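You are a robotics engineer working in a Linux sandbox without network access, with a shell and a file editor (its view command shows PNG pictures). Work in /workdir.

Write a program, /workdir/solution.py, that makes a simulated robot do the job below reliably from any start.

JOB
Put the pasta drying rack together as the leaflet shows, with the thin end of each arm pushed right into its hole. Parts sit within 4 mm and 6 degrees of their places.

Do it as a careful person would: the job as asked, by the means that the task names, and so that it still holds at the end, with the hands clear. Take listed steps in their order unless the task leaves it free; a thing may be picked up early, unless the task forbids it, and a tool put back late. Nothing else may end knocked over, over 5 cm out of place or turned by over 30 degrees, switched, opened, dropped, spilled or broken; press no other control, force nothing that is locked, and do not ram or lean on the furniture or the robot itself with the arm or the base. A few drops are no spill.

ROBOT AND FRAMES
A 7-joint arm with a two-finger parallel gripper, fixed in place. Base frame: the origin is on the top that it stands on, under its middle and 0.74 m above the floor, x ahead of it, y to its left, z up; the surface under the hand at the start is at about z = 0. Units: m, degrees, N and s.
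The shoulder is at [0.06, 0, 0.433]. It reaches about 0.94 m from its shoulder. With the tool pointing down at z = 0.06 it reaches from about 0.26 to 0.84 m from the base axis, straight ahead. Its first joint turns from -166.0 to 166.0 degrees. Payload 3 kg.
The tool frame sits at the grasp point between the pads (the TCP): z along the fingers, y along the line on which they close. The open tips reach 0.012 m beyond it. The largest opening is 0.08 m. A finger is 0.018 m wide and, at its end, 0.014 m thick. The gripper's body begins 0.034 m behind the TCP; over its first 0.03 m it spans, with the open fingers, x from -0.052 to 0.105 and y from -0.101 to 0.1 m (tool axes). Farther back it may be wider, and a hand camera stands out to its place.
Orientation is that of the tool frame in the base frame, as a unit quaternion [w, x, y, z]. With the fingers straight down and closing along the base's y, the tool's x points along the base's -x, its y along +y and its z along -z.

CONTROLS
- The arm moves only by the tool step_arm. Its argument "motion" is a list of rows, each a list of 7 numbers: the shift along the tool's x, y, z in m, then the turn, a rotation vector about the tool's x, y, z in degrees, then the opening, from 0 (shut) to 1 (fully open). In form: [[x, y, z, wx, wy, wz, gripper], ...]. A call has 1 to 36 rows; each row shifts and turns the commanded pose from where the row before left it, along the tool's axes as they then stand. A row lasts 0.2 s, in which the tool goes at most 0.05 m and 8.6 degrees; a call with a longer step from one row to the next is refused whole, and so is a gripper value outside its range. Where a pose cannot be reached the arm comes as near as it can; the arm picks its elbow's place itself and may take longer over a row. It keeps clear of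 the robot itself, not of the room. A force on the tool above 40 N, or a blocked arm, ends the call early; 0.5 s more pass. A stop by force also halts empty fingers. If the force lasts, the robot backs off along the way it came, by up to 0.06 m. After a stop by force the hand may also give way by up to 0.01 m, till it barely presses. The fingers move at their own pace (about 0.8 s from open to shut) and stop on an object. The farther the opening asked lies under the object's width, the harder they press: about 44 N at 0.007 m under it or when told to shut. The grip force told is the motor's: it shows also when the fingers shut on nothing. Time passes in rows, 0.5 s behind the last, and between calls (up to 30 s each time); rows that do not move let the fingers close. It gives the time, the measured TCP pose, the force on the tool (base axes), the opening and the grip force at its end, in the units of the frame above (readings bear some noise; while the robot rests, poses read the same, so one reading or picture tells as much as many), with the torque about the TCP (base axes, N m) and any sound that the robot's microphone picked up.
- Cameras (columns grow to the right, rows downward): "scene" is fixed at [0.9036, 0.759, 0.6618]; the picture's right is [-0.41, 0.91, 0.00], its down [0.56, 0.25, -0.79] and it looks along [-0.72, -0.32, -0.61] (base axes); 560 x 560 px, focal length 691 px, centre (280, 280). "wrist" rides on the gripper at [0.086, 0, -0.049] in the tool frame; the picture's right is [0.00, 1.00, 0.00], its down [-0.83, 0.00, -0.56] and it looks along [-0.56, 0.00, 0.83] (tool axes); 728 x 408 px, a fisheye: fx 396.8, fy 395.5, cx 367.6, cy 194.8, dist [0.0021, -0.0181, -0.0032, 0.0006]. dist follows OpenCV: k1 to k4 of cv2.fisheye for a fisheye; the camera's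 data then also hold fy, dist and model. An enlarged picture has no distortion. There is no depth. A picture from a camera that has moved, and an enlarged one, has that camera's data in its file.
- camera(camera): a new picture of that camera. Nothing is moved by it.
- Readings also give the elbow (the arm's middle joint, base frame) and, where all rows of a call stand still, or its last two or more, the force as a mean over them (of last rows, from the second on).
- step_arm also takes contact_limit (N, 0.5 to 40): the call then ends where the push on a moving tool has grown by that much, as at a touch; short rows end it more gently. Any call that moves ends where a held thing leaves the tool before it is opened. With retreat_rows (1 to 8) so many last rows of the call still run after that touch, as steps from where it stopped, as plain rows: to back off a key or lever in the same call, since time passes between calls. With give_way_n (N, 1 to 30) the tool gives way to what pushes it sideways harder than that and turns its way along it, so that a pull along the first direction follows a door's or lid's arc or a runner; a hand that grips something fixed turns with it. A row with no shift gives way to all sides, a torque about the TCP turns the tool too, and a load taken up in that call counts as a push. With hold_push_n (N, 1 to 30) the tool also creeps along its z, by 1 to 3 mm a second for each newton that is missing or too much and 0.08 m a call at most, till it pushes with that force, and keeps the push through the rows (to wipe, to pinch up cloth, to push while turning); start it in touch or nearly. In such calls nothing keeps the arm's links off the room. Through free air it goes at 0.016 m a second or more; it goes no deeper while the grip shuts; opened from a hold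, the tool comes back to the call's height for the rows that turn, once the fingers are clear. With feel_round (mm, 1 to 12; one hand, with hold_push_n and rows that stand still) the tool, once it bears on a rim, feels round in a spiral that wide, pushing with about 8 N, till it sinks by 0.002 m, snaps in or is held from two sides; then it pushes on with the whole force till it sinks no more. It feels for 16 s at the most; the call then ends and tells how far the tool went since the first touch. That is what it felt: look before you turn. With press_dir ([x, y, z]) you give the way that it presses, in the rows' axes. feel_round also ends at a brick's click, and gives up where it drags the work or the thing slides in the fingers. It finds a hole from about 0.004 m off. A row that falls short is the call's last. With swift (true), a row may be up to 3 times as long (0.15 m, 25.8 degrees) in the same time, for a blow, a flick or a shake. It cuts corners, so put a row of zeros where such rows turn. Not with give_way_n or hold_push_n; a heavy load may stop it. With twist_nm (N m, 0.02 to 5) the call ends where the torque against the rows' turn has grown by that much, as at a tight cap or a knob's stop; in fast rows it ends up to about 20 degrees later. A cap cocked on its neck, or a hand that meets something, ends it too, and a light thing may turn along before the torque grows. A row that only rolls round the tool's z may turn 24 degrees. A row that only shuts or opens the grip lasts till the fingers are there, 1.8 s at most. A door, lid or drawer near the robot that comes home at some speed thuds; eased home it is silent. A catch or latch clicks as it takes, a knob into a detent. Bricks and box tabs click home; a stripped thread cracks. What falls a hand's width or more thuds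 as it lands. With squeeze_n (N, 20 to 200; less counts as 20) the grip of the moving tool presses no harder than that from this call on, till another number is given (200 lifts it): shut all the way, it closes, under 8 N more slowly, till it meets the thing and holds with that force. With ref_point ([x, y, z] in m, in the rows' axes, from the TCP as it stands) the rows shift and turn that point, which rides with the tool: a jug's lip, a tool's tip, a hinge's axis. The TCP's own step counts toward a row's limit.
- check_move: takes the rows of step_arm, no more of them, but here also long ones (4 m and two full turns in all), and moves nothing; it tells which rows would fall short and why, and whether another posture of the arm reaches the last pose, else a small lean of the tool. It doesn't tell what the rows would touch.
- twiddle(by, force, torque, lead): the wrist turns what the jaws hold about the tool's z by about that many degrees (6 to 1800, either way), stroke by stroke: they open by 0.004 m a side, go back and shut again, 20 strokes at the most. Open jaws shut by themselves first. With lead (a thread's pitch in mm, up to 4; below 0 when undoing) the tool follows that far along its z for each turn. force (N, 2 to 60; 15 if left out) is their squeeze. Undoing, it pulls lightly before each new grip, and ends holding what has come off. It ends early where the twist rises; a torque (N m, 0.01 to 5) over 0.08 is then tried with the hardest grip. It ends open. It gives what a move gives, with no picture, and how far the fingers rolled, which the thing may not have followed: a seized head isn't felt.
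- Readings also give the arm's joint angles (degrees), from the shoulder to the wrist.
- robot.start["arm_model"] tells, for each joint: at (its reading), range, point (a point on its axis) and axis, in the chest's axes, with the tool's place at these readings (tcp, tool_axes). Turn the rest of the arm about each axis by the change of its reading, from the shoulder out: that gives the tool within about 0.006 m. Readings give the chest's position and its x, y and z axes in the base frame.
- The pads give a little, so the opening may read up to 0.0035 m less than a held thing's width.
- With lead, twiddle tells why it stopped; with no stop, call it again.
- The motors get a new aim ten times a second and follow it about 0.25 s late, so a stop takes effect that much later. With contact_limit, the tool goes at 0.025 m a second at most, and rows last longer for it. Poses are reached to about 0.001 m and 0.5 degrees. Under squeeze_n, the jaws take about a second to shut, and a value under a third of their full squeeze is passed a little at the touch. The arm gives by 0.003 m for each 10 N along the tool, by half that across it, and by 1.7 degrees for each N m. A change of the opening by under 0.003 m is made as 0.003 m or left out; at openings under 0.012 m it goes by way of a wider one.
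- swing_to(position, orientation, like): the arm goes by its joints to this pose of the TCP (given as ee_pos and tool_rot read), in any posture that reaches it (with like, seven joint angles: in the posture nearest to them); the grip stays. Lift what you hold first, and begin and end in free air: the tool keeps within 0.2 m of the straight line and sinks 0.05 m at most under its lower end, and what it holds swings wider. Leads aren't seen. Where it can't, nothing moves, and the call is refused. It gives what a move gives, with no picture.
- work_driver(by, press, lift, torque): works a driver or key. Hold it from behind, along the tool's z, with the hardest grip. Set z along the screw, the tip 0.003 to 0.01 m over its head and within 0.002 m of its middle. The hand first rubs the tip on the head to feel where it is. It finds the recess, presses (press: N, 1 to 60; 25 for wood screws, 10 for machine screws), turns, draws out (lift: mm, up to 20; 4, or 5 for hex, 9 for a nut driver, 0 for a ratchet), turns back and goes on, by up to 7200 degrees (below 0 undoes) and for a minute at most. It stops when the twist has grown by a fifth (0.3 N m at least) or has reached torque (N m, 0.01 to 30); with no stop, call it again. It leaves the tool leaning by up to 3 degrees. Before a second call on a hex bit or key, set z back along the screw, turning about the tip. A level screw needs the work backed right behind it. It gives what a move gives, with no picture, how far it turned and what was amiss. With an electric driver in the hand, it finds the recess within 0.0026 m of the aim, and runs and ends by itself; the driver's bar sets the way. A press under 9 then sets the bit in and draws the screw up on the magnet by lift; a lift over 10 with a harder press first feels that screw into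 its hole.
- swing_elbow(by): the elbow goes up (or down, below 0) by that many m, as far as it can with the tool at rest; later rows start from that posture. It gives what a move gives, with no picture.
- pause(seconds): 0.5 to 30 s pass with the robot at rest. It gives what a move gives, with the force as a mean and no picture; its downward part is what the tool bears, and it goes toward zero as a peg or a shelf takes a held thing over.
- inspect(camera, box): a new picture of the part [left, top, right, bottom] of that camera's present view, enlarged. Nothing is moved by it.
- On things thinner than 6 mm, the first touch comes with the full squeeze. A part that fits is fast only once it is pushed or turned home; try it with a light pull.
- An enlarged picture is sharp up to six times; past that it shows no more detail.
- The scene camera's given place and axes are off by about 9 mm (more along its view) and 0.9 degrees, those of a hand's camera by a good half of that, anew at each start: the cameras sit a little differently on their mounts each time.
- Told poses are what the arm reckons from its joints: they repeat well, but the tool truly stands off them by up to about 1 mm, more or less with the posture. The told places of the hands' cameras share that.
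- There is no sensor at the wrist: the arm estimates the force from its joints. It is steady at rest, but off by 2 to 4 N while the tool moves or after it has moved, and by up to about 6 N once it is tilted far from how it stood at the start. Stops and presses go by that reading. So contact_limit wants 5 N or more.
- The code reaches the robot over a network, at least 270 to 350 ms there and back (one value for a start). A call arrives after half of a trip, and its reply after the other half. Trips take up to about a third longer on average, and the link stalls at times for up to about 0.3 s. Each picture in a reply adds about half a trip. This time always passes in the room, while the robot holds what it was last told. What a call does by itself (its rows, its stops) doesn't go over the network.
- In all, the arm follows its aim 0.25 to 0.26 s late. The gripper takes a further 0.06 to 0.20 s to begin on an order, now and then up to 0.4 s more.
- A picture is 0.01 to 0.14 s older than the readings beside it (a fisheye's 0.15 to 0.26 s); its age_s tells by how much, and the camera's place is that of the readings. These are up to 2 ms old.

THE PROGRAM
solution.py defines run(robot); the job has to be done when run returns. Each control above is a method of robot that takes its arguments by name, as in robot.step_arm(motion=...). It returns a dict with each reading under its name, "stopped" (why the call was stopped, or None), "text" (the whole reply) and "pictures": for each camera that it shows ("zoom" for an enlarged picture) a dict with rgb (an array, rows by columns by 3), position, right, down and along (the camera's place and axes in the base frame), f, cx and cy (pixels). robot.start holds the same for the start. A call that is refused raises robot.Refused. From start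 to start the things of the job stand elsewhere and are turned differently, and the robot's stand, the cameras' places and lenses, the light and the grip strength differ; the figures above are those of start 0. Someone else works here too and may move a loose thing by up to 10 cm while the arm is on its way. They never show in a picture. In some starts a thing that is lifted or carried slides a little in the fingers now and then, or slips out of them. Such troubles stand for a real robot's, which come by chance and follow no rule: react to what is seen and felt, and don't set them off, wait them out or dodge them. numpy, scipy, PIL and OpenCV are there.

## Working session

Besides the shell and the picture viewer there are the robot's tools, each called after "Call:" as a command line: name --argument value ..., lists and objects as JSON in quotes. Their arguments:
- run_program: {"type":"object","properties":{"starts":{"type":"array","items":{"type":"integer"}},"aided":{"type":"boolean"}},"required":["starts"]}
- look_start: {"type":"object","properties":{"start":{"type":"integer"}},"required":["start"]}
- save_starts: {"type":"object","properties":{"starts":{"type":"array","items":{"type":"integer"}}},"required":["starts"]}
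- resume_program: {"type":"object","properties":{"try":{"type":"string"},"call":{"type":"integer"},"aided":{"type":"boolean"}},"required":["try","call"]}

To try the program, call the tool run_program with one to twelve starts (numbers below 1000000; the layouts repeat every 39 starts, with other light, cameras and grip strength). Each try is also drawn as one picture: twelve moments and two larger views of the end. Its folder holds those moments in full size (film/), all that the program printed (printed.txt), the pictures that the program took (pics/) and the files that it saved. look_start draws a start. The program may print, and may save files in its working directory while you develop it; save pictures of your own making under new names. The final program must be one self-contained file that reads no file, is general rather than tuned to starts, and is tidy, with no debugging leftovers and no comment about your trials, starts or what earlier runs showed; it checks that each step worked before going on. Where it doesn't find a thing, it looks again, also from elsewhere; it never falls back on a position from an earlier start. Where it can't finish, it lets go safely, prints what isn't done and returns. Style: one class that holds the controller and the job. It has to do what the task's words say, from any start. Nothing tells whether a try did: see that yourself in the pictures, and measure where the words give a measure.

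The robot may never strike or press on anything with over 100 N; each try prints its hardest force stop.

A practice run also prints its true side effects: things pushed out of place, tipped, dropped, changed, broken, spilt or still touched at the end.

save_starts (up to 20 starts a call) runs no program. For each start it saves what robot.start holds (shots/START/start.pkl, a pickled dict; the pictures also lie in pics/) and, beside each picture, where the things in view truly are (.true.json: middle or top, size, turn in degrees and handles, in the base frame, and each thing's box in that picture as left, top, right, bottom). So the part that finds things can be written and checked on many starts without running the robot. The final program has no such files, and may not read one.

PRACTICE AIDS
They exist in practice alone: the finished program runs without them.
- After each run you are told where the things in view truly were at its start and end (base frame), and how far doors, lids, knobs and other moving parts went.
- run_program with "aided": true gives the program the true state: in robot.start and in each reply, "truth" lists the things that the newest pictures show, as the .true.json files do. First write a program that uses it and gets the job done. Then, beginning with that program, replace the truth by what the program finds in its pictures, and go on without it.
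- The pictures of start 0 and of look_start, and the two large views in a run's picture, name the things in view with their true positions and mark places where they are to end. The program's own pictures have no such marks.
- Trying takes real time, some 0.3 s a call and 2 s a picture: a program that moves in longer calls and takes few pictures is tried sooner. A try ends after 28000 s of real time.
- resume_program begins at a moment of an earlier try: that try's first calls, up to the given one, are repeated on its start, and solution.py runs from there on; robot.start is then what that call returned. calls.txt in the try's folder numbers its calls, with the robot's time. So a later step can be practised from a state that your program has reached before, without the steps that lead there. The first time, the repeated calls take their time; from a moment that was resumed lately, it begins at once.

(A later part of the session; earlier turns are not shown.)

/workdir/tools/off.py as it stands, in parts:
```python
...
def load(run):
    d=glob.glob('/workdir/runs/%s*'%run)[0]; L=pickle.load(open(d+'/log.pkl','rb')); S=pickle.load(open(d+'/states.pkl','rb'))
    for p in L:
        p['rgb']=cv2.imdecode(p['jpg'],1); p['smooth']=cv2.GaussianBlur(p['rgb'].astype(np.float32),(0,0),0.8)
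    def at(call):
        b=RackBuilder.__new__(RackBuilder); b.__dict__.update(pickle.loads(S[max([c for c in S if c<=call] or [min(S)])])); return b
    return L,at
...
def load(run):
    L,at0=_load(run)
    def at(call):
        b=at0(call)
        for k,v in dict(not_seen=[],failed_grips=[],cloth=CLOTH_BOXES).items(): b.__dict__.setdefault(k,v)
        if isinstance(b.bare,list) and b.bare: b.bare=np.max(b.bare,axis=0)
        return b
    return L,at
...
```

Call:
run_program --starts '[96,98,99,100,101,102,103,104,105,106,107,108]' --aided true

```text
start 96: the program ran to its end; ended at 1154 s after 401 calls; force stops 0; side effects: none; picture: runs/039_start96/film.png
truly, at the start (base frame, m): rack foot middle [0.236, 0.495, 0.029], turned 177.0 degrees; rack post middle [0.405, 0.681, 0.025], turned 3.0 degrees; rack head middle [0.445, 0.368, 0.036], turned -175.0 degrees; rack arm middle [0.255, 0.651, 0.029], turned -179.0 degrees; rack arm middle [0.254, 0.696, 0.029], turned -179.0 degrees; rack arm middle [0.253, 0.741, 0.029], turned -179.0 degrees; rack arm middle [0.252, 0.786, 0.029], turned -179.0 degrees; rack arm middle [0.263, 0.361, 0.029], turned -179.0 degrees; rack arm middle [0.264, 0.316, 0.029], turned -179.0 degrees; rack arm middle [0.265, 0.271, 0.029], turned -179.0 degrees; rack arm middle [0.266, 0.226, 0.029], turned -179.0 degrees; drying rack board middle [0.304, 0.508, 0.014], turned -89.0 degrees
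truly, at the end (base frame, m): rack foot middle [0.236, 0.495, 0.029], turned 177.0 degrees; rack post middle [0.236, 0.495, 0.136], turned 177.0 degrees; rack head middle [0.236, 0.494, 0.25], turned 177.0 degrees; rack arm middle [0.334, 0.488, 0.262], turned -4.0 degrees; rack arm middle [0.241, 0.591, 0.263], turned 87.0 degrees; rack arm middle [0.138, 0.497, 0.262], turned 178.0 degrees; rack arm middle [0.235, 0.395, 0.262], turned -90.0 degrees; rack arm middle [0.169, 0.565, 0.263], turned 133.0 degrees; rack arm middle [0.499, 0.33, 0.011], turned 122.0 degrees; rack arm middle [0.309, 0.558, 0.263], turned 41.0 degrees; rack arm middle [0.163, 0.428, 0.262], turned -138.0 degrees; drying rack board middle [0.304, 0.508, 0.014], turned -89.0 degrees
[93] The head isn't where it was.
[184] The arm slipped out of the fingers.
[237] No loose arm can be taken.
[248] No loose arm can be taken.
[259] No loose arm can be taken.
[272] No loose arm can be taken.
[284] No loose arm can be taken.
[297] No loose arm can be taken.
[310] No loose arm can be taken.
[323] No loose arm can be taken.
[336] No loose arm can be taken.
[349] No loose arm can be taken.
[362] No loose arm can be taken.
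[375] No loose arm can be taken.
[387] No loose arm can be taken.
[400] No loose arm can be taken.
Not done: 1 of the 8 arms are not seen right in their holes.
refused [] calls 401 time 1154.2 cpu 346

start 98: the program ran to its end; ended at 773 s after 289 calls; force stops 0; side effects: none; picture: runs/039_start98/film.png
truly, at the start (base frame, m): rack foot middle [0.255, 0.5, 0.029], turned -90.0 degrees; rack post middle [0.41, 0.67, 0.025], turned 2.0 degrees; rack head middle [0.401, 0.271, 0.036], turned 110.0 degrees; rack arm middle [0.26, 0.644, 0.029], turned 180.0 degrees; rack arm middle [0.26, 0.689, 0.029], turned 180.0 degrees; rack arm middle [0.26, 0.734, 0.029], turned 180.0 degrees; rack arm middle [0.26, 0.779, 0.029], turned 180.0 degrees; rack arm middle [0.26, 0.354, 0.029], turned 180.0 degrees; rack arm middle [0.26, 0.309, 0.029], turned 180.0 degrees; rack arm middle [0.26, 0.264, 0.029], turned 180.0 degrees; rack arm middle [0.26, 0.219, 0.029], turned 180.0 degrees; green t-shirt middle [0.583, 0.359, 0.032], its own corners (two of the hem, then the upper outer ends) [[0.504, 0.355, 0.001], [0.576, 0.363, 0.001], [0.632, 0.261, 0.001], [0.528, 0.436, 0.001]], the middle of its top edge [0.667, 0.337, 0.005], 21% lying open; red tea towel middle [0.41, -0.023, 0.02], its own corners [[0.519, 0.053, 0.001], [0.466, -0.046, 0.001], [0.463, -0.058, 0.013], [0.323, 0.015, 0.006]], 22% lying open; drying rack board middle [0.305, 0.5, 0.014], turned -90.0 degrees
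truly, at the end (base frame, m): rack foot middle [0.255, 0.5, 0.029], turned -90.0 degrees; rack post middle [0.255, 0.5, 0.136], turned 180.0 degrees; rack head middle [0.255, 0.5, 0.25], turned 90.0 degrees; rack arm middle [0.157, 0.5, 0.262], turned 180.0 degrees; rack arm middle [0.353, 0.499, 0.262], turned 0.0 degrees; rack arm middle [0.325, 0.568, 0.262], turned 45.0 degrees; rack arm middle [0.324, 0.43, 0.262], turned -45.0 degrees; rack arm middle [0.256, 0.402, 0.262], turned -89.0 degrees; rack arm middle [0.256, 0.598, 0.262], turned 90.0 degrees; rack arm middle [0.186, 0.431, 0.262], turned -136.0 degrees; rack arm middle [0.186, 0.569, 0.262], turned 134.0 degrees; drying rack board middle [0.305, 0.5, 0.014], turned -90.0 degrees
[14] The post isn't where it was.
[78] The arm slipped out of the fingers.
The rack is put together.
refused [31] calls 288 time 772.7 cpu 200

start 99: the program ran to its end; ended at 662 s after 251 calls; force stops 0; side effects: none; picture: runs/039_start99/film.png
truly, at the start (base frame, m): rack foot middle [0.482, -0.266, 0.029], turned -48.0 degrees; rack post middle [0.482, -0.036, 0.025], turned 35.0 degrees; rack head middle [0.599, -0.162, 0.036], turned -74.0 degrees; rack arm middle [0.388, -0.156, 0.029], turned -138.0 degrees; rack arm middle [0.358, -0.122, 0.029], turned -138.0 degrees; rack arm middle [0.328, -0.089, 0.029], turned -138.0 degrees; rack arm middle [0.298, -0.056, 0.029], turned -138.0 degrees; rack arm middle [0.583, -0.371, 0.029], turned -138.0 degrees; rack arm middle [0.614, -0.404, 0.029], turned -138.0 degrees; rack arm middle [0.644, -0.437, 0.029], turned -138.0 degrees; rack arm middle [0.674, -0.471, 0.029], turned -138.0 degrees; drying rack leaflet middle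 [0.551, 0.127, 0.133], turned -45.0 degrees; drying rack board middle [0.519, -0.232, 0.014], turned -48.0 degrees
truly, at the end (base frame, m): rack foot middle [0.482, -0.266, 0.029], turned -48.0 degrees; rack post middle [0.482, -0.266, 0.136], turned 42.0 degrees; rack head middle [0.482, -0.266, 0.25], turned -48.0 degrees; rack arm middle [0.416, -0.194, 0.262], turned 132.0 degrees; rack arm middle [0.58, -0.271, 0.262], turned -3.0 degrees; rack arm middle [0.384, -0.263, 0.262], turned 178.0 degrees; rack arm middle [0.487, -0.168, 0.262], turned 88.0 degrees; rack arm middle [0.409, -0.331, 0.262], turned -138.0 degrees; rack arm middle [0.548, -0.339, 0.262], turned -48.0 degrees; rack arm middle [0.554, -0.2, 0.262], turned 43.0 degrees; rack arm middle [0.477, -0.364, 0.262], turned -93.0 degrees; drying rack board middle [0.519, -0.233, 0.014], turned -48.0 degrees
The rack is put together.
refused [] calls 251 time 661.5 cpu 151

start 100: the program ran to its end; ended at 613 s after 231 calls; force stops 0; side effects: none; picture: runs/039_start100/film.png
truly, at the start (base frame, m): rack foot middle [0.526, 0.242, 0.029], turned 1.0 degrees; rack post middle [0.354, 0.395, 0.025], turned 86.0 degrees; rack head middle [0.598, 0.403, 0.036], turned 168.0 degrees; rack arm middle [0.382, 0.245, 0.029], turned -89.0 degrees; rack arm middle [0.337, 0.244, 0.029], turned -89.0 degrees; rack arm middle [0.292, 0.244, 0.029], turned -89.0 degrees; rack arm middle [0.247, 0.243, 0.029], turned -89.0 degrees; rack arm middle [0.672, 0.248, 0.029], turned -89.0 degrees; rack arm middle [0.717, 0.249, 0.029], turned -89.0 degrees; rack arm middle [0.762, 0.249, 0.029], turned -89.0 degrees; rack arm middle [0.807, 0.25, 0.029], turned -89.0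 degrees; drying rack leaflet middle [0.229, 0.577, 0.133], turned 1.0 degrees
truly, at the end (base frame, m): rack foot middle [0.526, 0.242, 0.029], turned 1.0 degrees; rack post middle [0.526, 0.242, 0.136], turned 91.0 degrees; rack head middle [0.526, 0.241, 0.25], turned -179.0 degrees; rack arm middle [0.523, 0.339, 0.262], turned 92.0 degrees; rack arm middle [0.457, 0.172, 0.262], turned -136.0 degrees; rack arm middle [0.455, 0.308, 0.262], turned 137.0 degrees; rack arm middle [0.594, 0.312, 0.262], turned 46.0 degrees; rack arm middle [0.526, 0.144, 0.262], turned -90.0 degrees; rack arm middle [0.624, 0.244, 0.262], turned 1.0 degrees; rack arm middle [0.428, 0.241, 0.262], turned -180.0 degrees; rack arm middle [0.596, 0.173, 0.262], turned -45.0 degrees; drying rack board middle [0.526, 0.292, 0.014], turned 1.0 degrees
The rack is put together.
refused [] calls 231 time 611.9 cpu 138

start 101: the program ran to its end; ended at 741 s after 285 calls; force stops 0; side effects: none; picture: runs/039_start101/film.png
truly, at the start (base frame, m): rack foot middle [0.6, 0.152, 0.029], turned 1.0 degrees; rack post middle [0.428, 0.304, 0.025], turned 88.0 degrees; rack head middle [0.715, 0.31, 0.036], turned 127.0 degrees; rack arm middle [0.456, 0.155, 0.029], turned -89.0 degrees; rack arm middle [0.411, 0.154, 0.029], turned -89.0 degrees; rack arm middle [0.366, 0.153, 0.029], turned -89.0 degrees; rack arm middle [0.321, 0.153, 0.029], turned -89.0 degrees; rack arm middle [0.746, 0.159, 0.029], turned -89.0 degrees; rack arm middle [0.791, 0.16, 0.029], turned -89.0 degrees; rack arm middle [0.836, 0.161, 0.029], turned -89.0 degrees; rack arm middle [0.881, 0.162, 0.029], turned -89.0 degrees; drying rack leaflet middle [0.271, 0.478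, 0.133], turned -1.0 degrees; drying rack board middle [0.6, 0.202, 0.014], turned 1.0 degrees
truly, at the end (base frame, m): rack foot middle [0.601, 0.152, 0.029], turned 1.0 degrees; rack post middle [0.601, 0.152, 0.136], turned 91.0 degrees; rack head middle [0.601, 0.152, 0.25], turned 90.0 degrees; rack arm middle [0.503, 0.151, 0.262], turned -179.0 degrees; rack arm middle [0.533, 0.083, 0.262], turned -135.0 degrees; rack arm middle [0.531, 0.221, 0.262], turned 136.0 degrees; rack arm middle [0.669, 0.222, 0.262], turned 46.0 degrees; rack arm middle [0.699, 0.152, 0.262], turned 0.0 degrees; rack arm middle [0.602, 0.055, 0.262], turned -90.0 degrees; rack arm middle [0.599, 0.25, 0.262], turned 92.0 degrees; rack arm middle [0.671, 0.084, 0.262], turned -44.0 degrees; drying rack board middle [0.6, 0.202, 0.014], turned 1.0 degrees
[122] The arm slipped out of the fingers.
[164] The arm slipped out of the fingers.
The rack is put together.
refused [] calls 285 time 740.8 cpu 186

start 102: the program ran to its end; ended at 551 s after 227 calls; force stops 0; side effects: none; picture: runs/039_start102/film.png
truly, at the start (base frame, m): rack foot middle [0.485, 0.206, 0.029], turned -132.0 degrees; rack post middle [0.714, 0.23, 0.025], turned -46.0 degrees; rack head middle [0.547, 0.048, 0.036], turned 112.0 degrees; rack arm middle [0.585, 0.311, 0.029], turned 138.0 degrees; rack arm middle [0.615, 0.344, 0.029], turned 138.0 degrees; rack arm middle [0.645, 0.378, 0.029], turned 138.0 degrees; rack arm middle [0.675, 0.412, 0.029], turned 138.0 degrees; rack arm middle [0.392, 0.095, 0.029], turned 138.0 degrees; rack arm middle [0.362, 0.061, 0.029], turned 138.0 degrees; rack arm middle [0.332, 0.027, 0.029], turned 138.0 degrees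; rack arm middle [0.302, -0.006, 0.029], turned 138.0 degrees
truly, at the end (base frame, m): rack foot middle [0.485, 0.207, 0.029], turned -132.0 degrees; rack post middle [0.485, 0.207, 0.136], turned 138.0 degrees; rack head middle [0.485, 0.207, 0.25], turned 138.0 degrees; rack arm middle [0.412, 0.271, 0.262], turned 139.0 degrees; rack arm middle [0.583, 0.21, 0.262], turned 1.0 degrees; rack arm middle [0.551, 0.279, 0.262], turned 48.0 degrees; rack arm middle [0.49, 0.109, 0.262], turned -87.0 degrees; rack arm middle [0.42, 0.134, 0.262], turned -132.0 degrees; rack arm middle [0.558, 0.141, 0.262], turned -43.0 degrees; rack arm middle [0.387, 0.2, 0.262], turned -176.0 degrees; rack arm middle [0.48, 0.305, 0.262], turned 93.0 degrees; drying rack board middle [0.523, 0.173, 0.014], turned -132.0 degrees
The rack is put together.
refused [] calls 227 time 550.7 cpu 106

start 103: the program ran to its end; ended at 607 s after 249 calls; force stops 0; side effects: none; picture: runs/039_start103/film.png
truly, at the start (base frame, m): rack foot middle [0.255, 0.353, 0.029], turned -89.0 degrees; rack post middle [0.406, 0.526, 0.025], turned 0.0 degrees; rack head middle [0.416, 0.193, 0.036], turned -130.0 degrees; rack arm middle [0.257, 0.498, 0.029], turned -179.0 degrees; rack arm middle [0.256, 0.543, 0.029], turned -179.0 degrees; rack arm middle [0.255, 0.587, 0.029], turned -179.0 degrees; rack arm middle [0.254, 0.632, 0.029], turned -179.0 degrees; rack arm middle [0.262, 0.208, 0.029], turned -179.0 degrees; rack arm middle [0.263, 0.163, 0.029], turned -179.0 degrees; rack arm middle [0.264, 0.118, 0.029], turned -179.0 degrees; rack arm middle [0.265, 0.073, 0.029], turned -179.0 degrees; green t-shirt middle [0.583, 0.26, 0.032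], its own corners (two of the hem, then the upper outer ends) [[0.504, 0.255, 0.001], [0.576, 0.264, 0.001], [0.632, 0.161, 0.001], [0.528, 0.336, 0.001]], the middle of its top edge [0.667, 0.237, 0.005], 21% lying open; drying rack board middle [0.305, 0.354, 0.014], turned -89.0 degrees; drying rack leaflet middle [0.579, 0.65, 0.133], turned -90.0 degrees
truly, at the end (base frame, m): rack foot middle [0.255, 0.353, 0.029], turned -89.0 degrees; rack post middle [0.255, 0.353, 0.136], turned -179.0 degrees; rack head middle [0.254, 0.354, 0.25], turned -89.0 degrees; rack arm middle [0.256, 0.256, 0.262], turned -89.0 degrees; rack arm middle [0.252, 0.451, 0.262], turned 91.0 degrees; rack arm middle [0.325, 0.285, 0.262], turned -44.0 degrees; rack arm middle [0.184, 0.421, 0.262], turned 136.0 degrees; rack arm middle [0.352, 0.356, 0.262], turned 1.0 degrees; rack arm middle [0.156, 0.351, 0.262], turned -178.0 degrees; rack arm middle [0.322, 0.424, 0.262], turned 46.0 degrees; rack arm middle [0.187, 0.282, 0.262], turned -133.0 degrees; drying rack board middle [0.305, 0.354, 0.014], turned -89.0 degrees
[39] Something is in the way to the head.
The rack is put together.
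refused [] calls 249 time 606.5 cpu 111

start 104: the program ran to its end; ended at 949 s after 364 calls; force stops 0; side effects: none; picture: runs/039_start104/film.png
truly, at the start (base frame, m): rack foot middle [0.158, -0.49, 0.029], turned 102.0 degrees; rack post middle [0.282, -0.325, 0.025], turned -42.0 degrees; rack head middle [0.325, -0.566, 0.036], turned -91.0 degrees; rack arm middle [0.133, -0.357, 0.029], turned -177.0 degrees; rack arm middle [0.131, -0.312, 0.029], turned -177.0 degrees; rack arm middle [0.129, -0.267, 0.029], turned -177.0 degrees; rack arm middle [0.127, -0.222, 0.029], turned -177.0 degrees; rack arm middle [0.146, -0.647, 0.029], turned -177.0 degrees; rack arm middle [0.148, -0.692, 0.029], turned -177.0 degrees; rack arm middle [0.15, -0.737, 0.029], turned -177.0 degrees; rack arm middle [0.153, -0.782, 0.029], turned -177.0 degrees; drying rack board middle [0.185, -0.499, 0.014], turned -87.0 degrees
truly, at the end (base frame, m): rack foot middle [0.158, -0.49, 0.029], turned 102.0 degrees; rack post middle [0.158, -0.49, 0.136], turned 12.0 degrees; rack head middle [0.158, -0.489, 0.25], turned -78.0 degrees; rack arm middle [0.062, -0.509, 0.262], turned -168.0 degrees; rack arm middle [0.254, -0.469, 0.262], turned 12.0 degrees; rack arm middle [0.212, -0.408, 0.262], turned 56.0 degrees; rack arm middle [0.24, -0.542, 0.262], turned -32.0 degrees; rack arm middle [0.076, -0.437, 0.262], turned 148.0 degrees; rack arm middle [0.179, -0.585, 0.262], turned -77.0 degrees; rack arm middle [0.139, -0.393, 0.262], turned 101.0 degrees; rack arm middle [0.105, -0.571, 0.262], turned -123.0 degrees; drying rack board middle [0.185, -0.499, 0.014], turned -87.0 degrees
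[222] The arm slipped out of the fingers.
[244] The arm slipped out of the fingers.
[315] The arm slipped out of the fingers.
The rack is put together.
refused [] calls 364 time 948.4 cpu 242

start 105: the program ran to its end; ended at 614 s after 241 calls; force stops 0; side effects: none; picture: runs/039_start105/film.png
truly, at the start (base frame, m): rack foot middle [0.533, 0.201, 0.029], turned 0.0 degrees; rack post middle [0.363, 0.356, 0.025], turned 92.0 degrees; rack head middle [0.758, 0.354, 0.036], turned -154.0 degrees; rack arm middle [0.388, 0.206, 0.029], turned -90.0 degrees; rack arm middle [0.343, 0.206, 0.029], turned -90.0 degrees; rack arm middle [0.298, 0.206, 0.029], turned -90.0 degrees; rack arm middle [0.253, 0.207, 0.029], turned -90.0 degrees; rack arm middle [0.678, 0.206, 0.029], turned -90.0 degrees; rack arm middle [0.723, 0.206, 0.029], turned -90.0 degrees; rack arm middle [0.768, 0.206, 0.029], turned -90.0 degrees; rack arm middle [0.813, 0.205, 0.029], turned -90.0 degrees
truly, at the end (base frame, m): rack foot middle [0.533, 0.201, 0.029], turned 0.0 degrees; rack post middle [0.533, 0.201, 0.136], turned 90.0 degrees; rack head middle [0.533, 0.201, 0.25], turned 180.0 degrees; rack arm middle [0.435, 0.201, 0.262], turned 179.0 degrees; rack arm middle [0.463, 0.132, 0.262], turned -135.0 degrees; rack arm middle [0.464, 0.27, 0.262], turned 134.0 degrees; rack arm middle [0.603, 0.269, 0.262], turned 44.0 degrees; rack arm middle [0.532, 0.103, 0.262], turned -90.0 degrees; rack arm middle [0.631, 0.201, 0.262], turned 1.0 degrees; rack arm middle [0.532, 0.299, 0.262], turned 90.0 degrees; rack arm middle [0.601, 0.131, 0.262], turned -45.0 degrees; drying rack board middle [0.533, 0.251, 0.014], turned 0.0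 degrees
The rack is put together.
refused [] calls 241 time 613.2 cpu 144

start 106: the program ran to its end; ended at 822 s after 330 calls; force stops 0; side effects: none; picture: runs/039_start106/film.png
truly, at the start (base frame, m): rack foot middle [0.549, 0.286, 0.029], turned -131.0 degrees; rack post middle [0.778, 0.31, 0.025], turned -47.0 degrees; rack head middle [0.647, 0.144, 0.036], turned -69.0 degrees; rack arm middle [0.649, 0.39, 0.029], turned 139.0 degrees; rack arm middle [0.678, 0.424, 0.029], turned 139.0 degrees; rack arm middle [0.708, 0.458, 0.029], turned 139.0 degrees; rack arm middle [0.738, 0.492, 0.029], turned 139.0 degrees; rack arm middle [0.457, 0.173, 0.029], turned 139.0 degrees; rack arm middle [0.427, 0.139, 0.029], turned 139.0 degrees; rack arm middle [0.397, 0.106, 0.029], turned 139.0 degrees; rack arm middle [0.367, 0.072, 0.029], turned 139.0 degrees
truly, at the end (base frame, m): rack foot middle [0.549, 0.285, 0.029], turned -131.0 degrees; rack post middle [0.549, 0.285, 0.136], turned 138.0 degrees; rack head middle [0.549, 0.285, 0.25], turned -42.0 degrees; rack arm middle [0.476, 0.35, 0.262], turned 139.0 degrees; rack arm middle [0.623, 0.221, 0.262], turned -41.0 degrees; rack arm middle [0.646, 0.292, 0.262], turned 4.0 degrees; rack arm middle [0.451, 0.28, 0.262], turned -177.0 degrees; rack arm middle [0.614, 0.359, 0.262], turned 48.0 degrees; rack arm middle [0.483, 0.212, 0.262], turned -132.0 degrees; rack arm middle [0.545, 0.383, 0.262], turned 92.0 degrees; rack arm middle [0.555, 0.188, 0.262], turned -86.0 degrees; drying rack board middle [0.587, 0.252, 0.014], turned -131.0 degrees
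[236] Something is in the way to the arm.
The rack is put together.
refused [] calls 330 time 821.5 cpu 201

start 107: the program ran to its end; ended at 624 s after 244 calls; force stops 0; side effects: none; picture: runs/039_start107/film.png
truly, at the start (base frame, m): rack foot middle [0.547, 0.192, 0.029], turned 4.0 degrees; rack post middle [0.368, 0.336, 0.025], turned 86.0 degrees; rack head middle [0.532, 0.321, 0.036], turned 93.0 degrees; rack arm middle [0.403, 0.188, 0.029], turned -86.0 degrees; rack arm middle [0.358, 0.185, 0.029], turned -86.0 degrees; rack arm middle [0.313, 0.182, 0.029], turned -86.0 degrees; rack arm middle [0.268, 0.179, 0.029], turned -86.0 degrees; rack arm middle [0.692, 0.206, 0.029], turned -86.0 degrees; rack arm middle [0.737, 0.208, 0.029], turned -86.0 degrees; rack arm middle [0.782, 0.211, 0.029], turned -86.0 degrees; rack arm middle [0.827, 0.214, 0.029], turned -86.0 degrees; drying rack board middle [0.544, 0.241, 0.014], turned 4.0 degrees
truly, at the end (base frame, m): rack foot middle [0.547, 0.192, 0.029], turned 4.0 degrees; rack post middle [0.547, 0.192, 0.136], turned 93.0 degrees; rack head middle [0.547, 0.192, 0.25], turned 94.0 degrees; rack arm middle [0.45, 0.185, 0.262], turned -176.0 degrees; rack arm middle [0.483, 0.119, 0.262], turned -131.0 degrees; rack arm middle [0.612, 0.265, 0.262], turned 49.0 degrees; rack arm middle [0.474, 0.257, 0.262], turned 138.0 degrees; rack arm middle [0.645, 0.197, 0.262], turned 3.0 degrees; rack arm middle [0.553, 0.094, 0.262], turned -86.0 degrees; rack arm middle [0.541, 0.29, 0.262], turned 93.0 degrees; rack arm middle [0.621, 0.127, 0.262], turned -42.0 degrees; drying rack board middle [0.544, 0.241, 0.014], turned 4.0 degrees
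[39] The head isn't where it was.
The rack is put together.
refused [] calls 244 time 623.1 cpu 139

start 108: the program ran to its end; ended at 1274 s after 529 calls; force stops 0; side effects: none; picture: runs/039_start108/film.png
truly, at the start (base frame, m): rack foot middle [0.523, 0.277, 0.029], turned -176.0 degrees; rack post middle [0.37, 0.417, 0.025], turned 75.0 degrees; rack head middle [0.668, 0.424, 0.036], turned -176.0 degrees; rack arm middle [0.397, 0.268, 0.029], turned -89.0 degrees; rack arm middle [0.352, 0.267, 0.029], turned -89.0 degrees; rack arm middle [0.307, 0.267, 0.029], turned -89.0 degrees; rack arm middle [0.262, 0.266, 0.029], turned -89.0 degrees; rack arm middle [0.687, 0.27, 0.029], turned -89.0 degrees; rack arm middle [0.732, 0.271, 0.029], turned -89.0 degrees; rack arm middle [0.777, 0.271, 0.029], turned -89.0 degrees; rack arm middle [0.822, 0.271, 0.029], turned -89.0 degrees; drying rack leaflet middle [0.3, 0.58, 0.133], turned 0.0 degrees; drying rack board middle [0.541, 0.314, 0.014], turned 1.0 degrees
truly, at the end (base frame, m): rack foot middle [0.523, 0.277, 0.029], turned -176.0 degrees; rack post middle [0.523, 0.277, 0.136], turned 94.0 degrees; rack head middle [0.523, 0.276, 0.25], turned -176.0 degrees; rack arm middle [0.535, 0.179, 0.262], turned -83.0 degrees; rack arm middle [0.46, 0.202, 0.263], turned -131.0 degrees; rack arm middle [0.448, 0.339, 0.262], turned 140.0 degrees; rack arm middle [0.814, -0.025, 0.005], turned -179.0 degrees; rack arm middle [0.519, 0.374, 0.262], turned 92.0 degrees; rack arm middle [0.621, 0.284, 0.262], turned 4.0 degrees; rack arm middle [0.425, 0.268, 0.262], turned -176.0 degrees; rack arm middle [0.725, 0.025, 0.005], turned 0.0 degrees; drying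 rack board middle [0.541, 0.314, 0.014], turned 1.0 degrees
[206] There is no room to lay the arm down.
[232] The foot can't be found.
[256] The foot can't be found.
[280] The foot can't be found.
[305] The foot can't be found.
[330] The foot can't be found.
[354] The foot can't be found.
[378] The foot can't be found.
[402] The foot can't be found.
[426] The foot can't be found.
[451] The foot can't be found.
[475] The foot can't be found.
[500] The foot can't be found.
Not done: 2 of the 8 arms are not seen right in their holes.
refused [203, 203, 203, 203, 203, 203, 203, 203, 203, 203, 203, 205, 205, 205, 206, 206, 206, 206] calls 511 time 1273.8 cpu 326
```

```bash
cd /workdir; cat out/dry_c.txt | cut -c1-200; grep -v "   fit\|   arm \|depth" runs/039_start108/trace.txt | sed -n '/\[17[0-9] /,$p' | cut -c1-250 | head -70
```

```text
8 8  (28,-4)~[9,-34,0] (-14,-4)>2 (14,-4)>4 (18,-4)>6 (23,-4)>0 (-18,-4)>5 (-23,-4)>1 (-27,-4)>3 (8,-34)>7 62s
9 8  (28,-4)~[14,-30,135] (23,-4)>2 (-14,-4)>4 (14,-4)>6 (19,-4)>0 (-19,-4)>5 (-23,-4)>1 (-27,-4)>3 (13,-29)>7 102s
10 8  (28,-4)~[13,-34,0] (-23,-4)>4 (19,-4)>6 (23,-4)>2 (14,-4)>0 (-19,-4)>1 (-14,-4)>7 (-28,-4)>3 (13,-34)>5 130s
11 8  (-23,-4)~[18,-30,0] (-28,-4)~[22,-25,0] (-18,-4)>2 (-14,-4)>6 (14,-4)>4 (18,-4)>0 (28,-4)>3 (17,-29)>1 (23,-4)>7 (22,-25)>5 107s
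12 8  (28,-4)~[18,-34,0] (-14,-4)>2 (18,-4)>4 (23,-4)>6 (14,-4)>0 (-28,-4)>5 (-19,-4)>1 (-23,-4)>7 (17,-34)>3 208s
13 8  (-23,-4)~[9,-34,0] (-28,-4)~[-23,-21,0] (28,-4)~[18,-30,0] (-14,-4)>6 (14,-4)>4 (23,-4)>2 (19,-4)>0 (-19,-4)>3 (-22,-20)>1 (17,-29)>5 (8,-34)>7 202s
14 8  (-23,-4)~[13,-30,0] (-27,-4)~[13,-34,0] (-14,-4)>2 (-18,-4)>4 (14,-4)>6 (18,-4)>0 (23,-4)>5 (27,-4)>1 (13,-29)>3 (13,-34)>7 107s
15 8  (-18,-4)~[0,-30,0] (-23,-4)~[-14,-34,0] (-27,-4)~[9,-34,0] (-14,-4)>4 (14,-4)>2 (23,-4)>6 (18,-4)>0 (27,-4)>1 (0,-29)>7 (-13,-34)>5 (8,-34)>3 144s
16 8  (14,-4)~[23,-25,180] (18,-4)>2 (23,-4)>6 (-14,-4)>4 (27,-4)>0 (-18,-4)>5 (-23,-4)>3 (-28,-4)>1 (22,-24)>7 86s
17 8  (28,-4)~[18,-34,0] (-14,-4)>2 (19,-4)>4 (23,-4)>6 (14,-4)>0 (-28,-4)>3 (17,-34)>1 (-19,-4)>7 (-23,-4)>5 95s
18 8  (-28,-4)>2 (-14,-4)>4 (-23,-4)>0 (-19,-4)>6 (14,-4)>1 (19,-4)>5 (23,-4)>7 (28,-4)>3 41s
19 8  (27,-4)~[13,-30,0] (-14,-4)>2 (14,-4)>4 (19,-4)>6 (23,-4)>0 (-18,-4)>5 (-27,-4)>3 (-23,-4)>1 (13,-29)>7 109s
27 8  (28,-4)~[27,-30,0] (-14,-4)>4 (14,-4)>2 (18,-4)>6 (23,-4)>0 (-18,-4)>1 (-23,-4)>3 (-28,-4)>5 (26,-29)>7 75s
28 8  (-23,-4)~[22,-25,0] (-28,-4)~[18,-30,0] (-18,-4)>2 (-14,-4)>6 (14,-4)>4 (19,-4)>0 (23,-4)>5 (17,-29)>1 (28,-4)>3 (22,-25)>7 93s
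29 8  (28,-4)~[14,-30,135] (-14,-4)>2 (14,-4)>4 (23,-4)>6 (19,-4)>0 (-18,-4)>3 (-23,-4)>5 (-27,-4)>1 (13,-29)>7 81s
30 8  (28,-4)~[18,-30,180] (14,-4)>6 (23,-4)>2 (-14,-4)>0 (19,-4)>4 (-28,-4)>5 (-19,-4)>1 (-23,-4)>7 (18,-29)>3 80s
31 8  (14,-4)~[23,-25,135] (23,-4)>6 (-14,-4)>2 (19,-4)>4 (28,-4)>0 (-23,-4)>3 (-19,-4)>5 (-28,-4)>1 (22,-25)>7 70s
32 8  (28,-4)~[13,-30,0] (-14,-4)>4 (14,-4)>2 (19,-4)>6 (23,-4)>0 (-18,-4)>3 (-23,-4)>5 (-27,-4)>1 (13,-29)>7 72s
33 8  (-23,-4)~[13,-30,0] (-28,-4)~[13,-34,0] (-14,-4)>2 (-19,-4)>4 (19,-4)>6 (14,-4)>0 (23,-4)>5 (28,-4)>3 (13,-29)>1 (13,-34)>7 76s
34 8  (-14,-4)~[23,-30,135] (14,-4)>0 (28,-4)>2 (19,-4)>4 (23,-4)>6 (-19,-4)>7 (-23,-4)>1 (-28,-4)>3 (22,-29)>5 63s
35 8  (27,-4)~[27,-30,0] (-14,-4)>2 (14,-4)>4 (18,-4)>6 (23,-4)>0 (-23,-4)>3 (-18,-4)>5 (-27,-4)>1 (26,-29)>7 67s
36 8  (-28,-4)~[23,-25,135] (14,-4)>2 (19,-4)>6 (23,-4)>0 (28,-4)>4 (-14,-4)>5 (-19,-4)>1 (-23,-4)>7 (22,-25)>3 103s
37 8  (-23,-4)~[22,-25,0] (-27,-4)~[18,-30,0] (-18,-4)>2 (-14,-4)>6 (14,-4)>4 (18,-4)>0 (23,-4)>5 (28,-4)>1 (22,-24)>3 (17,-29)>7 84s
38 8  (28,-4)~[27,-30,0] (-14,-4)>2 (14,-4)>4 (19,-4)>6 (23,-4)>0 (-23,-4)>1 (-19,-4)>3 (-28,-4)>5 (26,-29)>7 61s
[170 458s p41]    plan [-0.19 -0.05]>5 [-0.28 -0.05]>1 [ 0.18 -0.3 ]>7
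[170 458s p41] take_hold arm
[178 487s p42]    held True 0.0086 [62.  0. 31.  0. 72.  0.] [-0.19 -0.04  0.03]
[179 489s p42] mount_arm
[184 499s p43] enter 5 -10 0
[187 507s p44]    entered True
[187 507s p44] push_home 5
[193 520s p46]    plan [-0.28 -0.05]>1 [ 0.18 -0.3 ]>7
[193 520s p46] take_hold arm
[201 544s p47]    held True 0.0091 [62.  0. 23.  0. 72.  0.] [-0.28 -0.04  0.03]
[202 546s p47] mount_arm
[203 550s p47]    refusedswing [ 85. -12.  -0. 138. 106.  -9.  77.] [ 60.   5.  -0. 122.  51.  28.  31.] [0.22 0.49 0.46] [0.37 0.56 0.43]
[203 550s p47]    refusedswing [ 85. -12.  -0. 138. 106.  -9.  77.] [ 34.  23.  -0. 105.  -4.  65. -14.] [0.22 0.49 0.46] [0.56 0.32 0.3 ]
[203 550s p47]    refusedswing [ 85. -12.  -0. 138. 106.  -9.  77.] [ 74.   7. -16. 122.  58.  28.  27.] [0.22 0.49 0.46] [0.39 0.55 0.41]
[203 550s p47]    refusedswing [ 85. -12.  -0. 138. 106.  -9.  77.] [ 62.  26. -32. 105.  10.  66. -23.] [0.22 0.49 0.46] [0.56 0.32 0.3 ]
[203 550s p47]    refusedswing [ 85. -12.  -0. 138. 106.  -9.  77.] [ 76.   8. -28. 117.  31.  49.  12.] [0.22 0.49 0.46] [0.43 0.48 0.4 ]
[203 550s p47]    refusedswing [ 85. -12.  -0. 138. 106.  -9.  77.] [ 50.   6.  12. 123.  41.  28.  40.] [0.22 0.49 0.46] [0.35 0.56 0.42]
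[203 550s p47]    refusedswing [ 85. -12.  -0. 138. 106.  -9.  77.] [ 15.  24.  24. 107. -24.  65.   3.] [0.22 0.49 0.46] [0.56 0.32 0.3 ]
[203 550s p47]    refusedswing [ 85. -12.  -0. 138. 106.  -9.  77.] [ 76.   4. -23. 128.  69.  25.  59.] [0.22 0.49 0.46] [0.43 0.49 0.39]
[203 550s p47]    refusedswing [ 85. -12.  -0. 138. 106.  -9.  77.] [ 66.  21. -46. 118.  32.  59.  42.] [0.22 0.49 0.46] [0.56 0.24 0.3 ]
[203 550s p47]    refusedswing [ 85. -12.  -0. 138. 106.  -9.  77.] [ 75.   7. -23. 124.  66.  30.  63.] [0.22 0.49 0.46] [0.42 0.51 0.4 ]
[203 550s p47]    refusedswing [ 85. -12.  -0. 138. 106.  -9.  77.] [ 64.  26. -45. 110.  27.  69.  48.] [0.22 0.49 0.46] [0.56 0.24 0.3 ]
[203 550s p47] set_aside
[203 550s p47]    refusedswing [ 85. -12.  -0. 138. 106.  -9.  77.] [ 53.   7.   2. 112.  54.  -4. -13.] [0.22 0.49 0.46] [0.52 0.53 0.58]
[203 550s p47]    refusedswing [ 85. -12.  -0. 138. 106.  -9.  77.] [ 54.   1.  -1. 119.  70.  21.  58.] [0.22 0.49 0.46] [0.47 0.52 0.52]
[203 550s p47]    refusedswing [ 85. -12.  -0. 138. 106.  -9.  77.] [23. 14. -2. 99. 34. 51. 38.] [0.22 0.49 0.46] [0.69 0.3  0.49]
[203 550s p47]    refusedswing [ 85. -12.  -0. 138. 106.  -9.  77.] [ 55.   3.  -4. 116.  77.  -2.  24.] [0.22 0.49 0.46] [0.55 0.46 0.54]
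[203 550s p47]    refusedswing [ 85. -12.  -0. 138. 106.  -9.  77.] [ 24.  19.  -7.  94.  48.   4. -29.] [0.22 0.49 0.46] [0.82 0.19 0.58]
[203 550s p47]    refusedswing [ 85. -12.  -0. 138. 106.  -9.  77.] [ 44.   6. -15. 115.  44.  -4.   3.] [0.22 0.49 0.46] [0.7  0.28 0.58]
[203 550s p47]    refusedswing [ 85. -12.  -0. 138. 106.  -9.  77.] [  3.  24. -29.  91. -17.   2. -71.] [0.22 0.49 0.46] [ 0.82 -0.27  0.61]
[203 550s p47]    refusedswing [ 85. -12.  -0. 138. 106.  -9.  77.] [ 31.  -3.   6. 123.  61.  28.  84.] [0.22 0.49 0.46] [0.56 0.39 0.52]
[203 550s p47]    refusedswing [ 85. -12.  -0. 138. 106.  -9.  77.] [-24.   6.  12. 107.  17.  65.  91.] [0.22 0.49 0.46] [ 0.66 -0.08  0.47]
[205 562s p47]    refusedswing [ 60.  -2. -58. 142. 148. -27.  21.] [ 45.  34. -38. 149. 133.  20.  62.] [ 0.42 -0.08  0.3 ] [ 0.41 -0.06  0.1 ]
[205 562s p47] shed
[205 562s p47]    refusedswing [ 60.  -2. -58. 142. 148. -27.  21.] [ 15.  36.  -9. 110. 107.   1. -98.] [ 0.42 -0.08  0.3 ] [ 0.7  -0.02  0.2 ]
[205 562s p47]    refusedswing [ 60.  -2. -58. 142. 148. -27.  21.] [ 30.  17. -33. 133.  59. -22.  23.] [ 0.42 -0.08  0.3 ] [ 0.64 -0.17  0.37]
[205 562s p47]    refusedswing [ 60.  -2. -58. 142. 148. -27.  21.] [ -0.  35.  -8. 124. -30. -16.  26.] [ 0.42 -0.08  0.3 ] [ 0.7  -0.02  0.2 ]
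[206 567s p47]    refusedswing [ 41.   8. -43. 134.  83. -22.  41.] [ 21.  18. -25. 125.  19. -16.  59.] [ 0.6  -0.17  0.4 ] [ 0.74 -0.09  0.42]
[206 567s p47]    refusedswing [ 60.  -2. -58. 142. 148. -27.  21.] [ 21.  18. -25. 125.  19. -16.  59.] [ 0.6  -0.17  0.4 ] [ 0.74 -0.09  0.42]
[206 567s p47]    refusedswing [ 60.  -2. -58. 142. 148. -27.  21.] [ -18.   37.    8.  108. -110.   -4.   96.] [ 0.6  -0.17  0.4 ] [ 0.7  -0.02  0.2 ]
[206 567s p47]    refusedswing [ 41.   8. -43. 134.  83. -22.  41.] [ -0.  21.  -1. 125.  30.  27. -63.] [ 0.6  -0.17  0.4 ] [ 0.64 -0.01  0.23]
[206 567s p47]    refusedswing [ 41.   8. -43. 134.  83. -22.  41.] [ -42.   35.   42.  117.  -23.   75. -166.] [ 0.6  -0.17  0.4 ] [ 0.52 -0.03  0.2 ]
[206 567s p47]    refusedswing [ 41.   8. -43. 134.  83. -22.  41.] [ 25.  11. -35. 122.  48.  15.  -0.] [ 0.6  -0.17  0.4 ] [ 0.7  -0.14  0.41]
[206 567s p47]    refusedswing [ 41.   8. -43. 134.  83. -22.  41.] [  8.  13. -27. 111.  14.  52. -41.] [ 0.6  -0.17  0.4 ] [ 0.66 -0.17  0.39]
[206 567s p47]    refusedswing [ 41.   8. -43. 134.  83. -22.  41.] [ -9.  16.  -6. 125.  18.  26. -55.] [ 0.6  -0.17  0.4 ] [ 0.65 -0.15  0.29]
[206 567s p47] SETBACK There is no room to lay the arm down.
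[206 567s p47] take_stock
[232 626s p56] SETBACK The foot can't be found.
[232 626s p56] take_stock
[256 681s p65] SETBACK The foot can't be found.
[256 681s p65] take_stock
[280 737s p74] SETBACK The foot can't be found.
[280 737s p74] take_stock
[305 792s p83] SETBACK The foot can't be found.
[305 792s p83] take_stock
[330 846s p92] SETBACK The foot can't be found.
[330 846s p92] take_stock
[354 902s p101] SETBACK The foot can't be found.
[354 902s p101] take_stock
[378 959s p110] SETBACK The foot can't be found.
[378 959s p110] take_stock
[402 1015s p119] SETBACK The foot can't be found.
[402 1015s p119] take_stock
[426 1073s p128] SETBACK The foot can't be found.
[426 1073s p128] take_stock
[451 1130s p137] SETBACK The foot can't be found.
[451 1130s p137] take_stock
[475 1189s p146] SETBACK The foot can't be found.
[475 1189s p146] take_stock
[500 1247s p155] SETBACK The foot can't be found.
```

```bash
cd /workdir && grep -v "   arm \|depth" runs/039_start96/trace.txt | sed -n '/\[17[0-9] /,$p' | cut -c1-200 | head -70; grep REFUSED runs/039_start108/trace.txt | head -3
```

```text
[171 445s p46]    fit measure_head head 1.77 [-0.2 -0.3  0.2  0.  -0.  -0. ]
[175 452s p47]    fit measure_head head 1.44 [ 0. -0.  0.  0. -0.  0.]
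[175 452s p47]    plan [ 0.19 -0.05]>3 [ 0.14 -0.05]>5 [ 0.28 -0.05]>7
[175 452s p47] take_hold arm
[179 464s p48]    fit look_closely arm 0.87 [ 2.  -1.7 -1.   0.1 -1.  -0. ]
[179 464s p48]    fit look_closely arm 0.87 [ 0.  -0.  -0.3  0.   0.  -0. ]
[182 474s p48]    held True 0.0086 [ 65.   0.  -8.   0. 100.   0.] [ 0.19 -0.05  0.03]
[183 475s p48] mount_arm
[184 478s p48]    stop the held thing left the tool; the commanded pose is now the measured o z 246.0 F [1.2, -0.5, -0.1] w 0.0 ['heard: thud']
[184 478s p48] SETBACK The arm slipped out of the fingers.
[184 478s p48] take_stock
[193 497s p51] check_rack
[195 500s p52]    fit measure_head head 1.41 [-0. -0.  0. -0.  0. -0.]
[195 500s p52]    fit take_stock arm 0.91 [-0.8 -0.2 -2.  -0.4 -1.2  0. ]
[195 500s p52]    fit take_stock arm 0.80 [ 0.  -0.5 -0.5  0.1 -0.  -0. ]
[195 500s p52]    stock ['foot', 'post', 'head'] 3 fixed {'post', 'head'} {0, 1, 2, 4, 6} mount [ 2.   4.3  5.7 -0.5 -0.7  0.3]
[195 500s p52]    plan [ 0.14 -0.05]>3 [ 0.28 -0.05]>7 [0.18 0.19]>5*
[195 500s p52] take_hold arm
[195 500s p52]    held False 0.0799 None [0.18 0.19 0.01]
[195 500s p52] take_hold arm
[199 527s p53]    fit look_closely arm 0.88 [ 2.9 -0.8  0.8  0.  -0.5 -0. ]
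[199 527s p53]    fit look_closely arm 0.87 [ 0.  0. -1. -0.  0. -0.]
[202 536s p53]    held True 0.0084 [ 65.   0.  -2.   0. 100.   0.] [ 0.14 -0.05  0.03]
[203 538s p53] mount_arm
[207 546s p54]    fit measure_load arm 0.97 [ 1.2 -0.1  0.2  0.2  0.4  0. ]
[207 546s p54]    fit measure_head head 1.68 [ 0.  -0.  -0.   0.1  0.1 -0. ]
[207 546s p54] enter 3 0 0
[210 554s p55]    fit measure_head head 1.98 [-0.  0. -0.  0.  0. -0.]
[210 554s p55]    entered True
[210 554s p55] push_home 3
[212 561s p56]    fit measure_head head 1.71 [ 0.3 -0.2  0.2  0.   0.   0. ]
[216 568s p57]    fit measure_head head 1.87 [ 0.  -0.   0.1  0.   0.  -0. ]
[216 568s p57]    plan [ 0.28 -0.05]>5 [0.18 0.19]>7*
[216 568s p57] take_hold arm
[216 568s p57]    held False 0.0224 None [0.18 0.19 0.01]
[216 568s p57] take_hold arm
[220 591s p58]    fit look_closely arm 0.94 [ 0.  -1.1  0.8 -0.3 -0.  -0. ]
[220 591s p58]    fit look_closely arm 0.94 [ 0. -0.  0. -0. -0.  0.]
[223 601s p58]    held True 0.0089 [62.  0. 23.  0. 72.  0.] [ 0.28 -0.05  0.03]
[224 602s p58] mount_arm
[228 610s p59]    fit measure_load arm 0.99 [ 2.   0.  -0.7  0.1  0.   0. ]
[228 610s p59]    fit measure_head head 1.32 [-0.  0.  0.  0.  0.  0.]
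[228 610s p59] enter 5 0 0
[231 618s p60]    fit measure_head head 1.53 [-0. -0.  0. -0.  0. -0.]
[231 618s p60]    entered True
[231 618s p60] push_home 5
[233 624s p61]    fit measure_head head 1.75 [ 0.   0.   0.1 -0.   0.  -0. ]
[237 630s p62]    fit measure_head head 1.37 [-0. -0.  0. -0.  0.  0.]
[237 630s p62]    plan [0.18 0.19]>7*
[237 630s p62] take_hold arm
[237 630s p62]    held False 0.0219 None [0.18 0.19 0.01]
[237 630s p62] take_hold arm
[237 630s p62]    held False 0.0219 None [0.18 0.19 0.01]
[237 630s p62] SETBACK No loose arm can be taken.
[237 630s p62] take_stock
[246 661s p65] check_rack
[248 665s p66]    fit measure_head head 1.45 [-0. -0.  0. -0.  0. -0.]
[248 665s p66]    fit take_stock arm 0.71 [-0.   0.9 -0.4 -0.  -0.  -0. ]
[248 665s p66]    fit take_stock arm 0.73 [-0.7  0.6 -0.1  0.1 -0.4 -0. ]
[248 665s p66]    stock ['foot', 'post', 'head'] 1 fixed {'post', 'head'} {0, 1, 2, 3, 4, 5, 6} mount [ 2.   4.3  5.7 -0.5 -0.7  0.3]
[248 665s p66]    plan [0.18 0.19]>7*
[248 665s p66] take_hold arm
[248 665s p66]    held False 0.0799 None [0.18 0.19 0.01]
[248 665s p66] take_hold arm
[248 665s p66]    held False 0.0799 None [0.18 0.19 0.01]
[248 665s p66] SETBACK No loose arm can be taken.
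[248 665s p66] take_stock
[257 700s p69] check_rack
[259 703s p70]    fit measure_head head 1.44 [-0. -0.  0. -0.  0.  0.]
[259 703s p70]    fit take_stock arm 0.70 [ 0.  -0.5  0.1  0.  -0.  -0. ]
REFUSED 203 it found no way there; nothing moved
REFUSED 203 it found no way there; nothing moved
REFUSED 203 it found no way there; nothing moved
```

```bash
cd /workdir && sed -n '200,212p' runs/039_start108/calls.txt | cut -c1-420; grep -h refusedswing runs/*/trace.txt | wc -l; grep -c refusedswing runs/*/trace.txt | grep -v ":0"; python - <<'E'
import pickle,numpy as np
s=pickle.load(open('shots/0/start.pkl','rb')); print(s['arm_model']['range'])
E
```

```text
200 541.9 s step_arm
201 543.6 s step_arm
202 545.5 s step_arm
203 549.6 s swing_to
204 560.0 s swing_to
205 561.9 s swing_to
206 567.1 s swing_to
207 570.9 s swing_to
208 572.8 s swing_to
209 573.3 s camera
210 577.8 s swing_to
211 579.9 s swing_to
212 580.2 s camera
74
runs/030_start54/trace.txt:5
runs/034_start83/trace.txt:18
runs/038_start92/trace.txt:1
runs/038_start97/trace.txt:17
runs/039_start108/trace.txt:32
runs/039_start98/trace.txt:1
[[-164.0, 164.0], [-99.0, 99.0], [-164.0, 164.0], [6.0, 174.0], [-164.0, 164.0], [-33.0, 179.0], [-209.0, 119.0]]
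```

```bash
cd /workdir && cat tools/lm.py; python tools/lm.py 3 300 039_start108:47,48,49,50,51,52,53,54,55
```

```text
# lm.py cols size run:pic ...
exec(open('tools/off.py').read())
ims=[]; R={}
for a in sys.argv[3:]:
    run,ks=a.split(':'); L,at=load(run)
    for i in map(int,ks.split(',')):
        p=L[i-1]; b=at(p['call']); b.mount=p['mount'] if p['call']>9 else at(12).mount
        im=draw(b,p,p.get('fits',[]),int(sys.argv[2])); cv2.putText(im,'%s:%d'%(run[-2:],i),(4,16),0,0.55,(0,255,255),1); ims.append(im)
montage(ims,int(sys.argv[1]))
```

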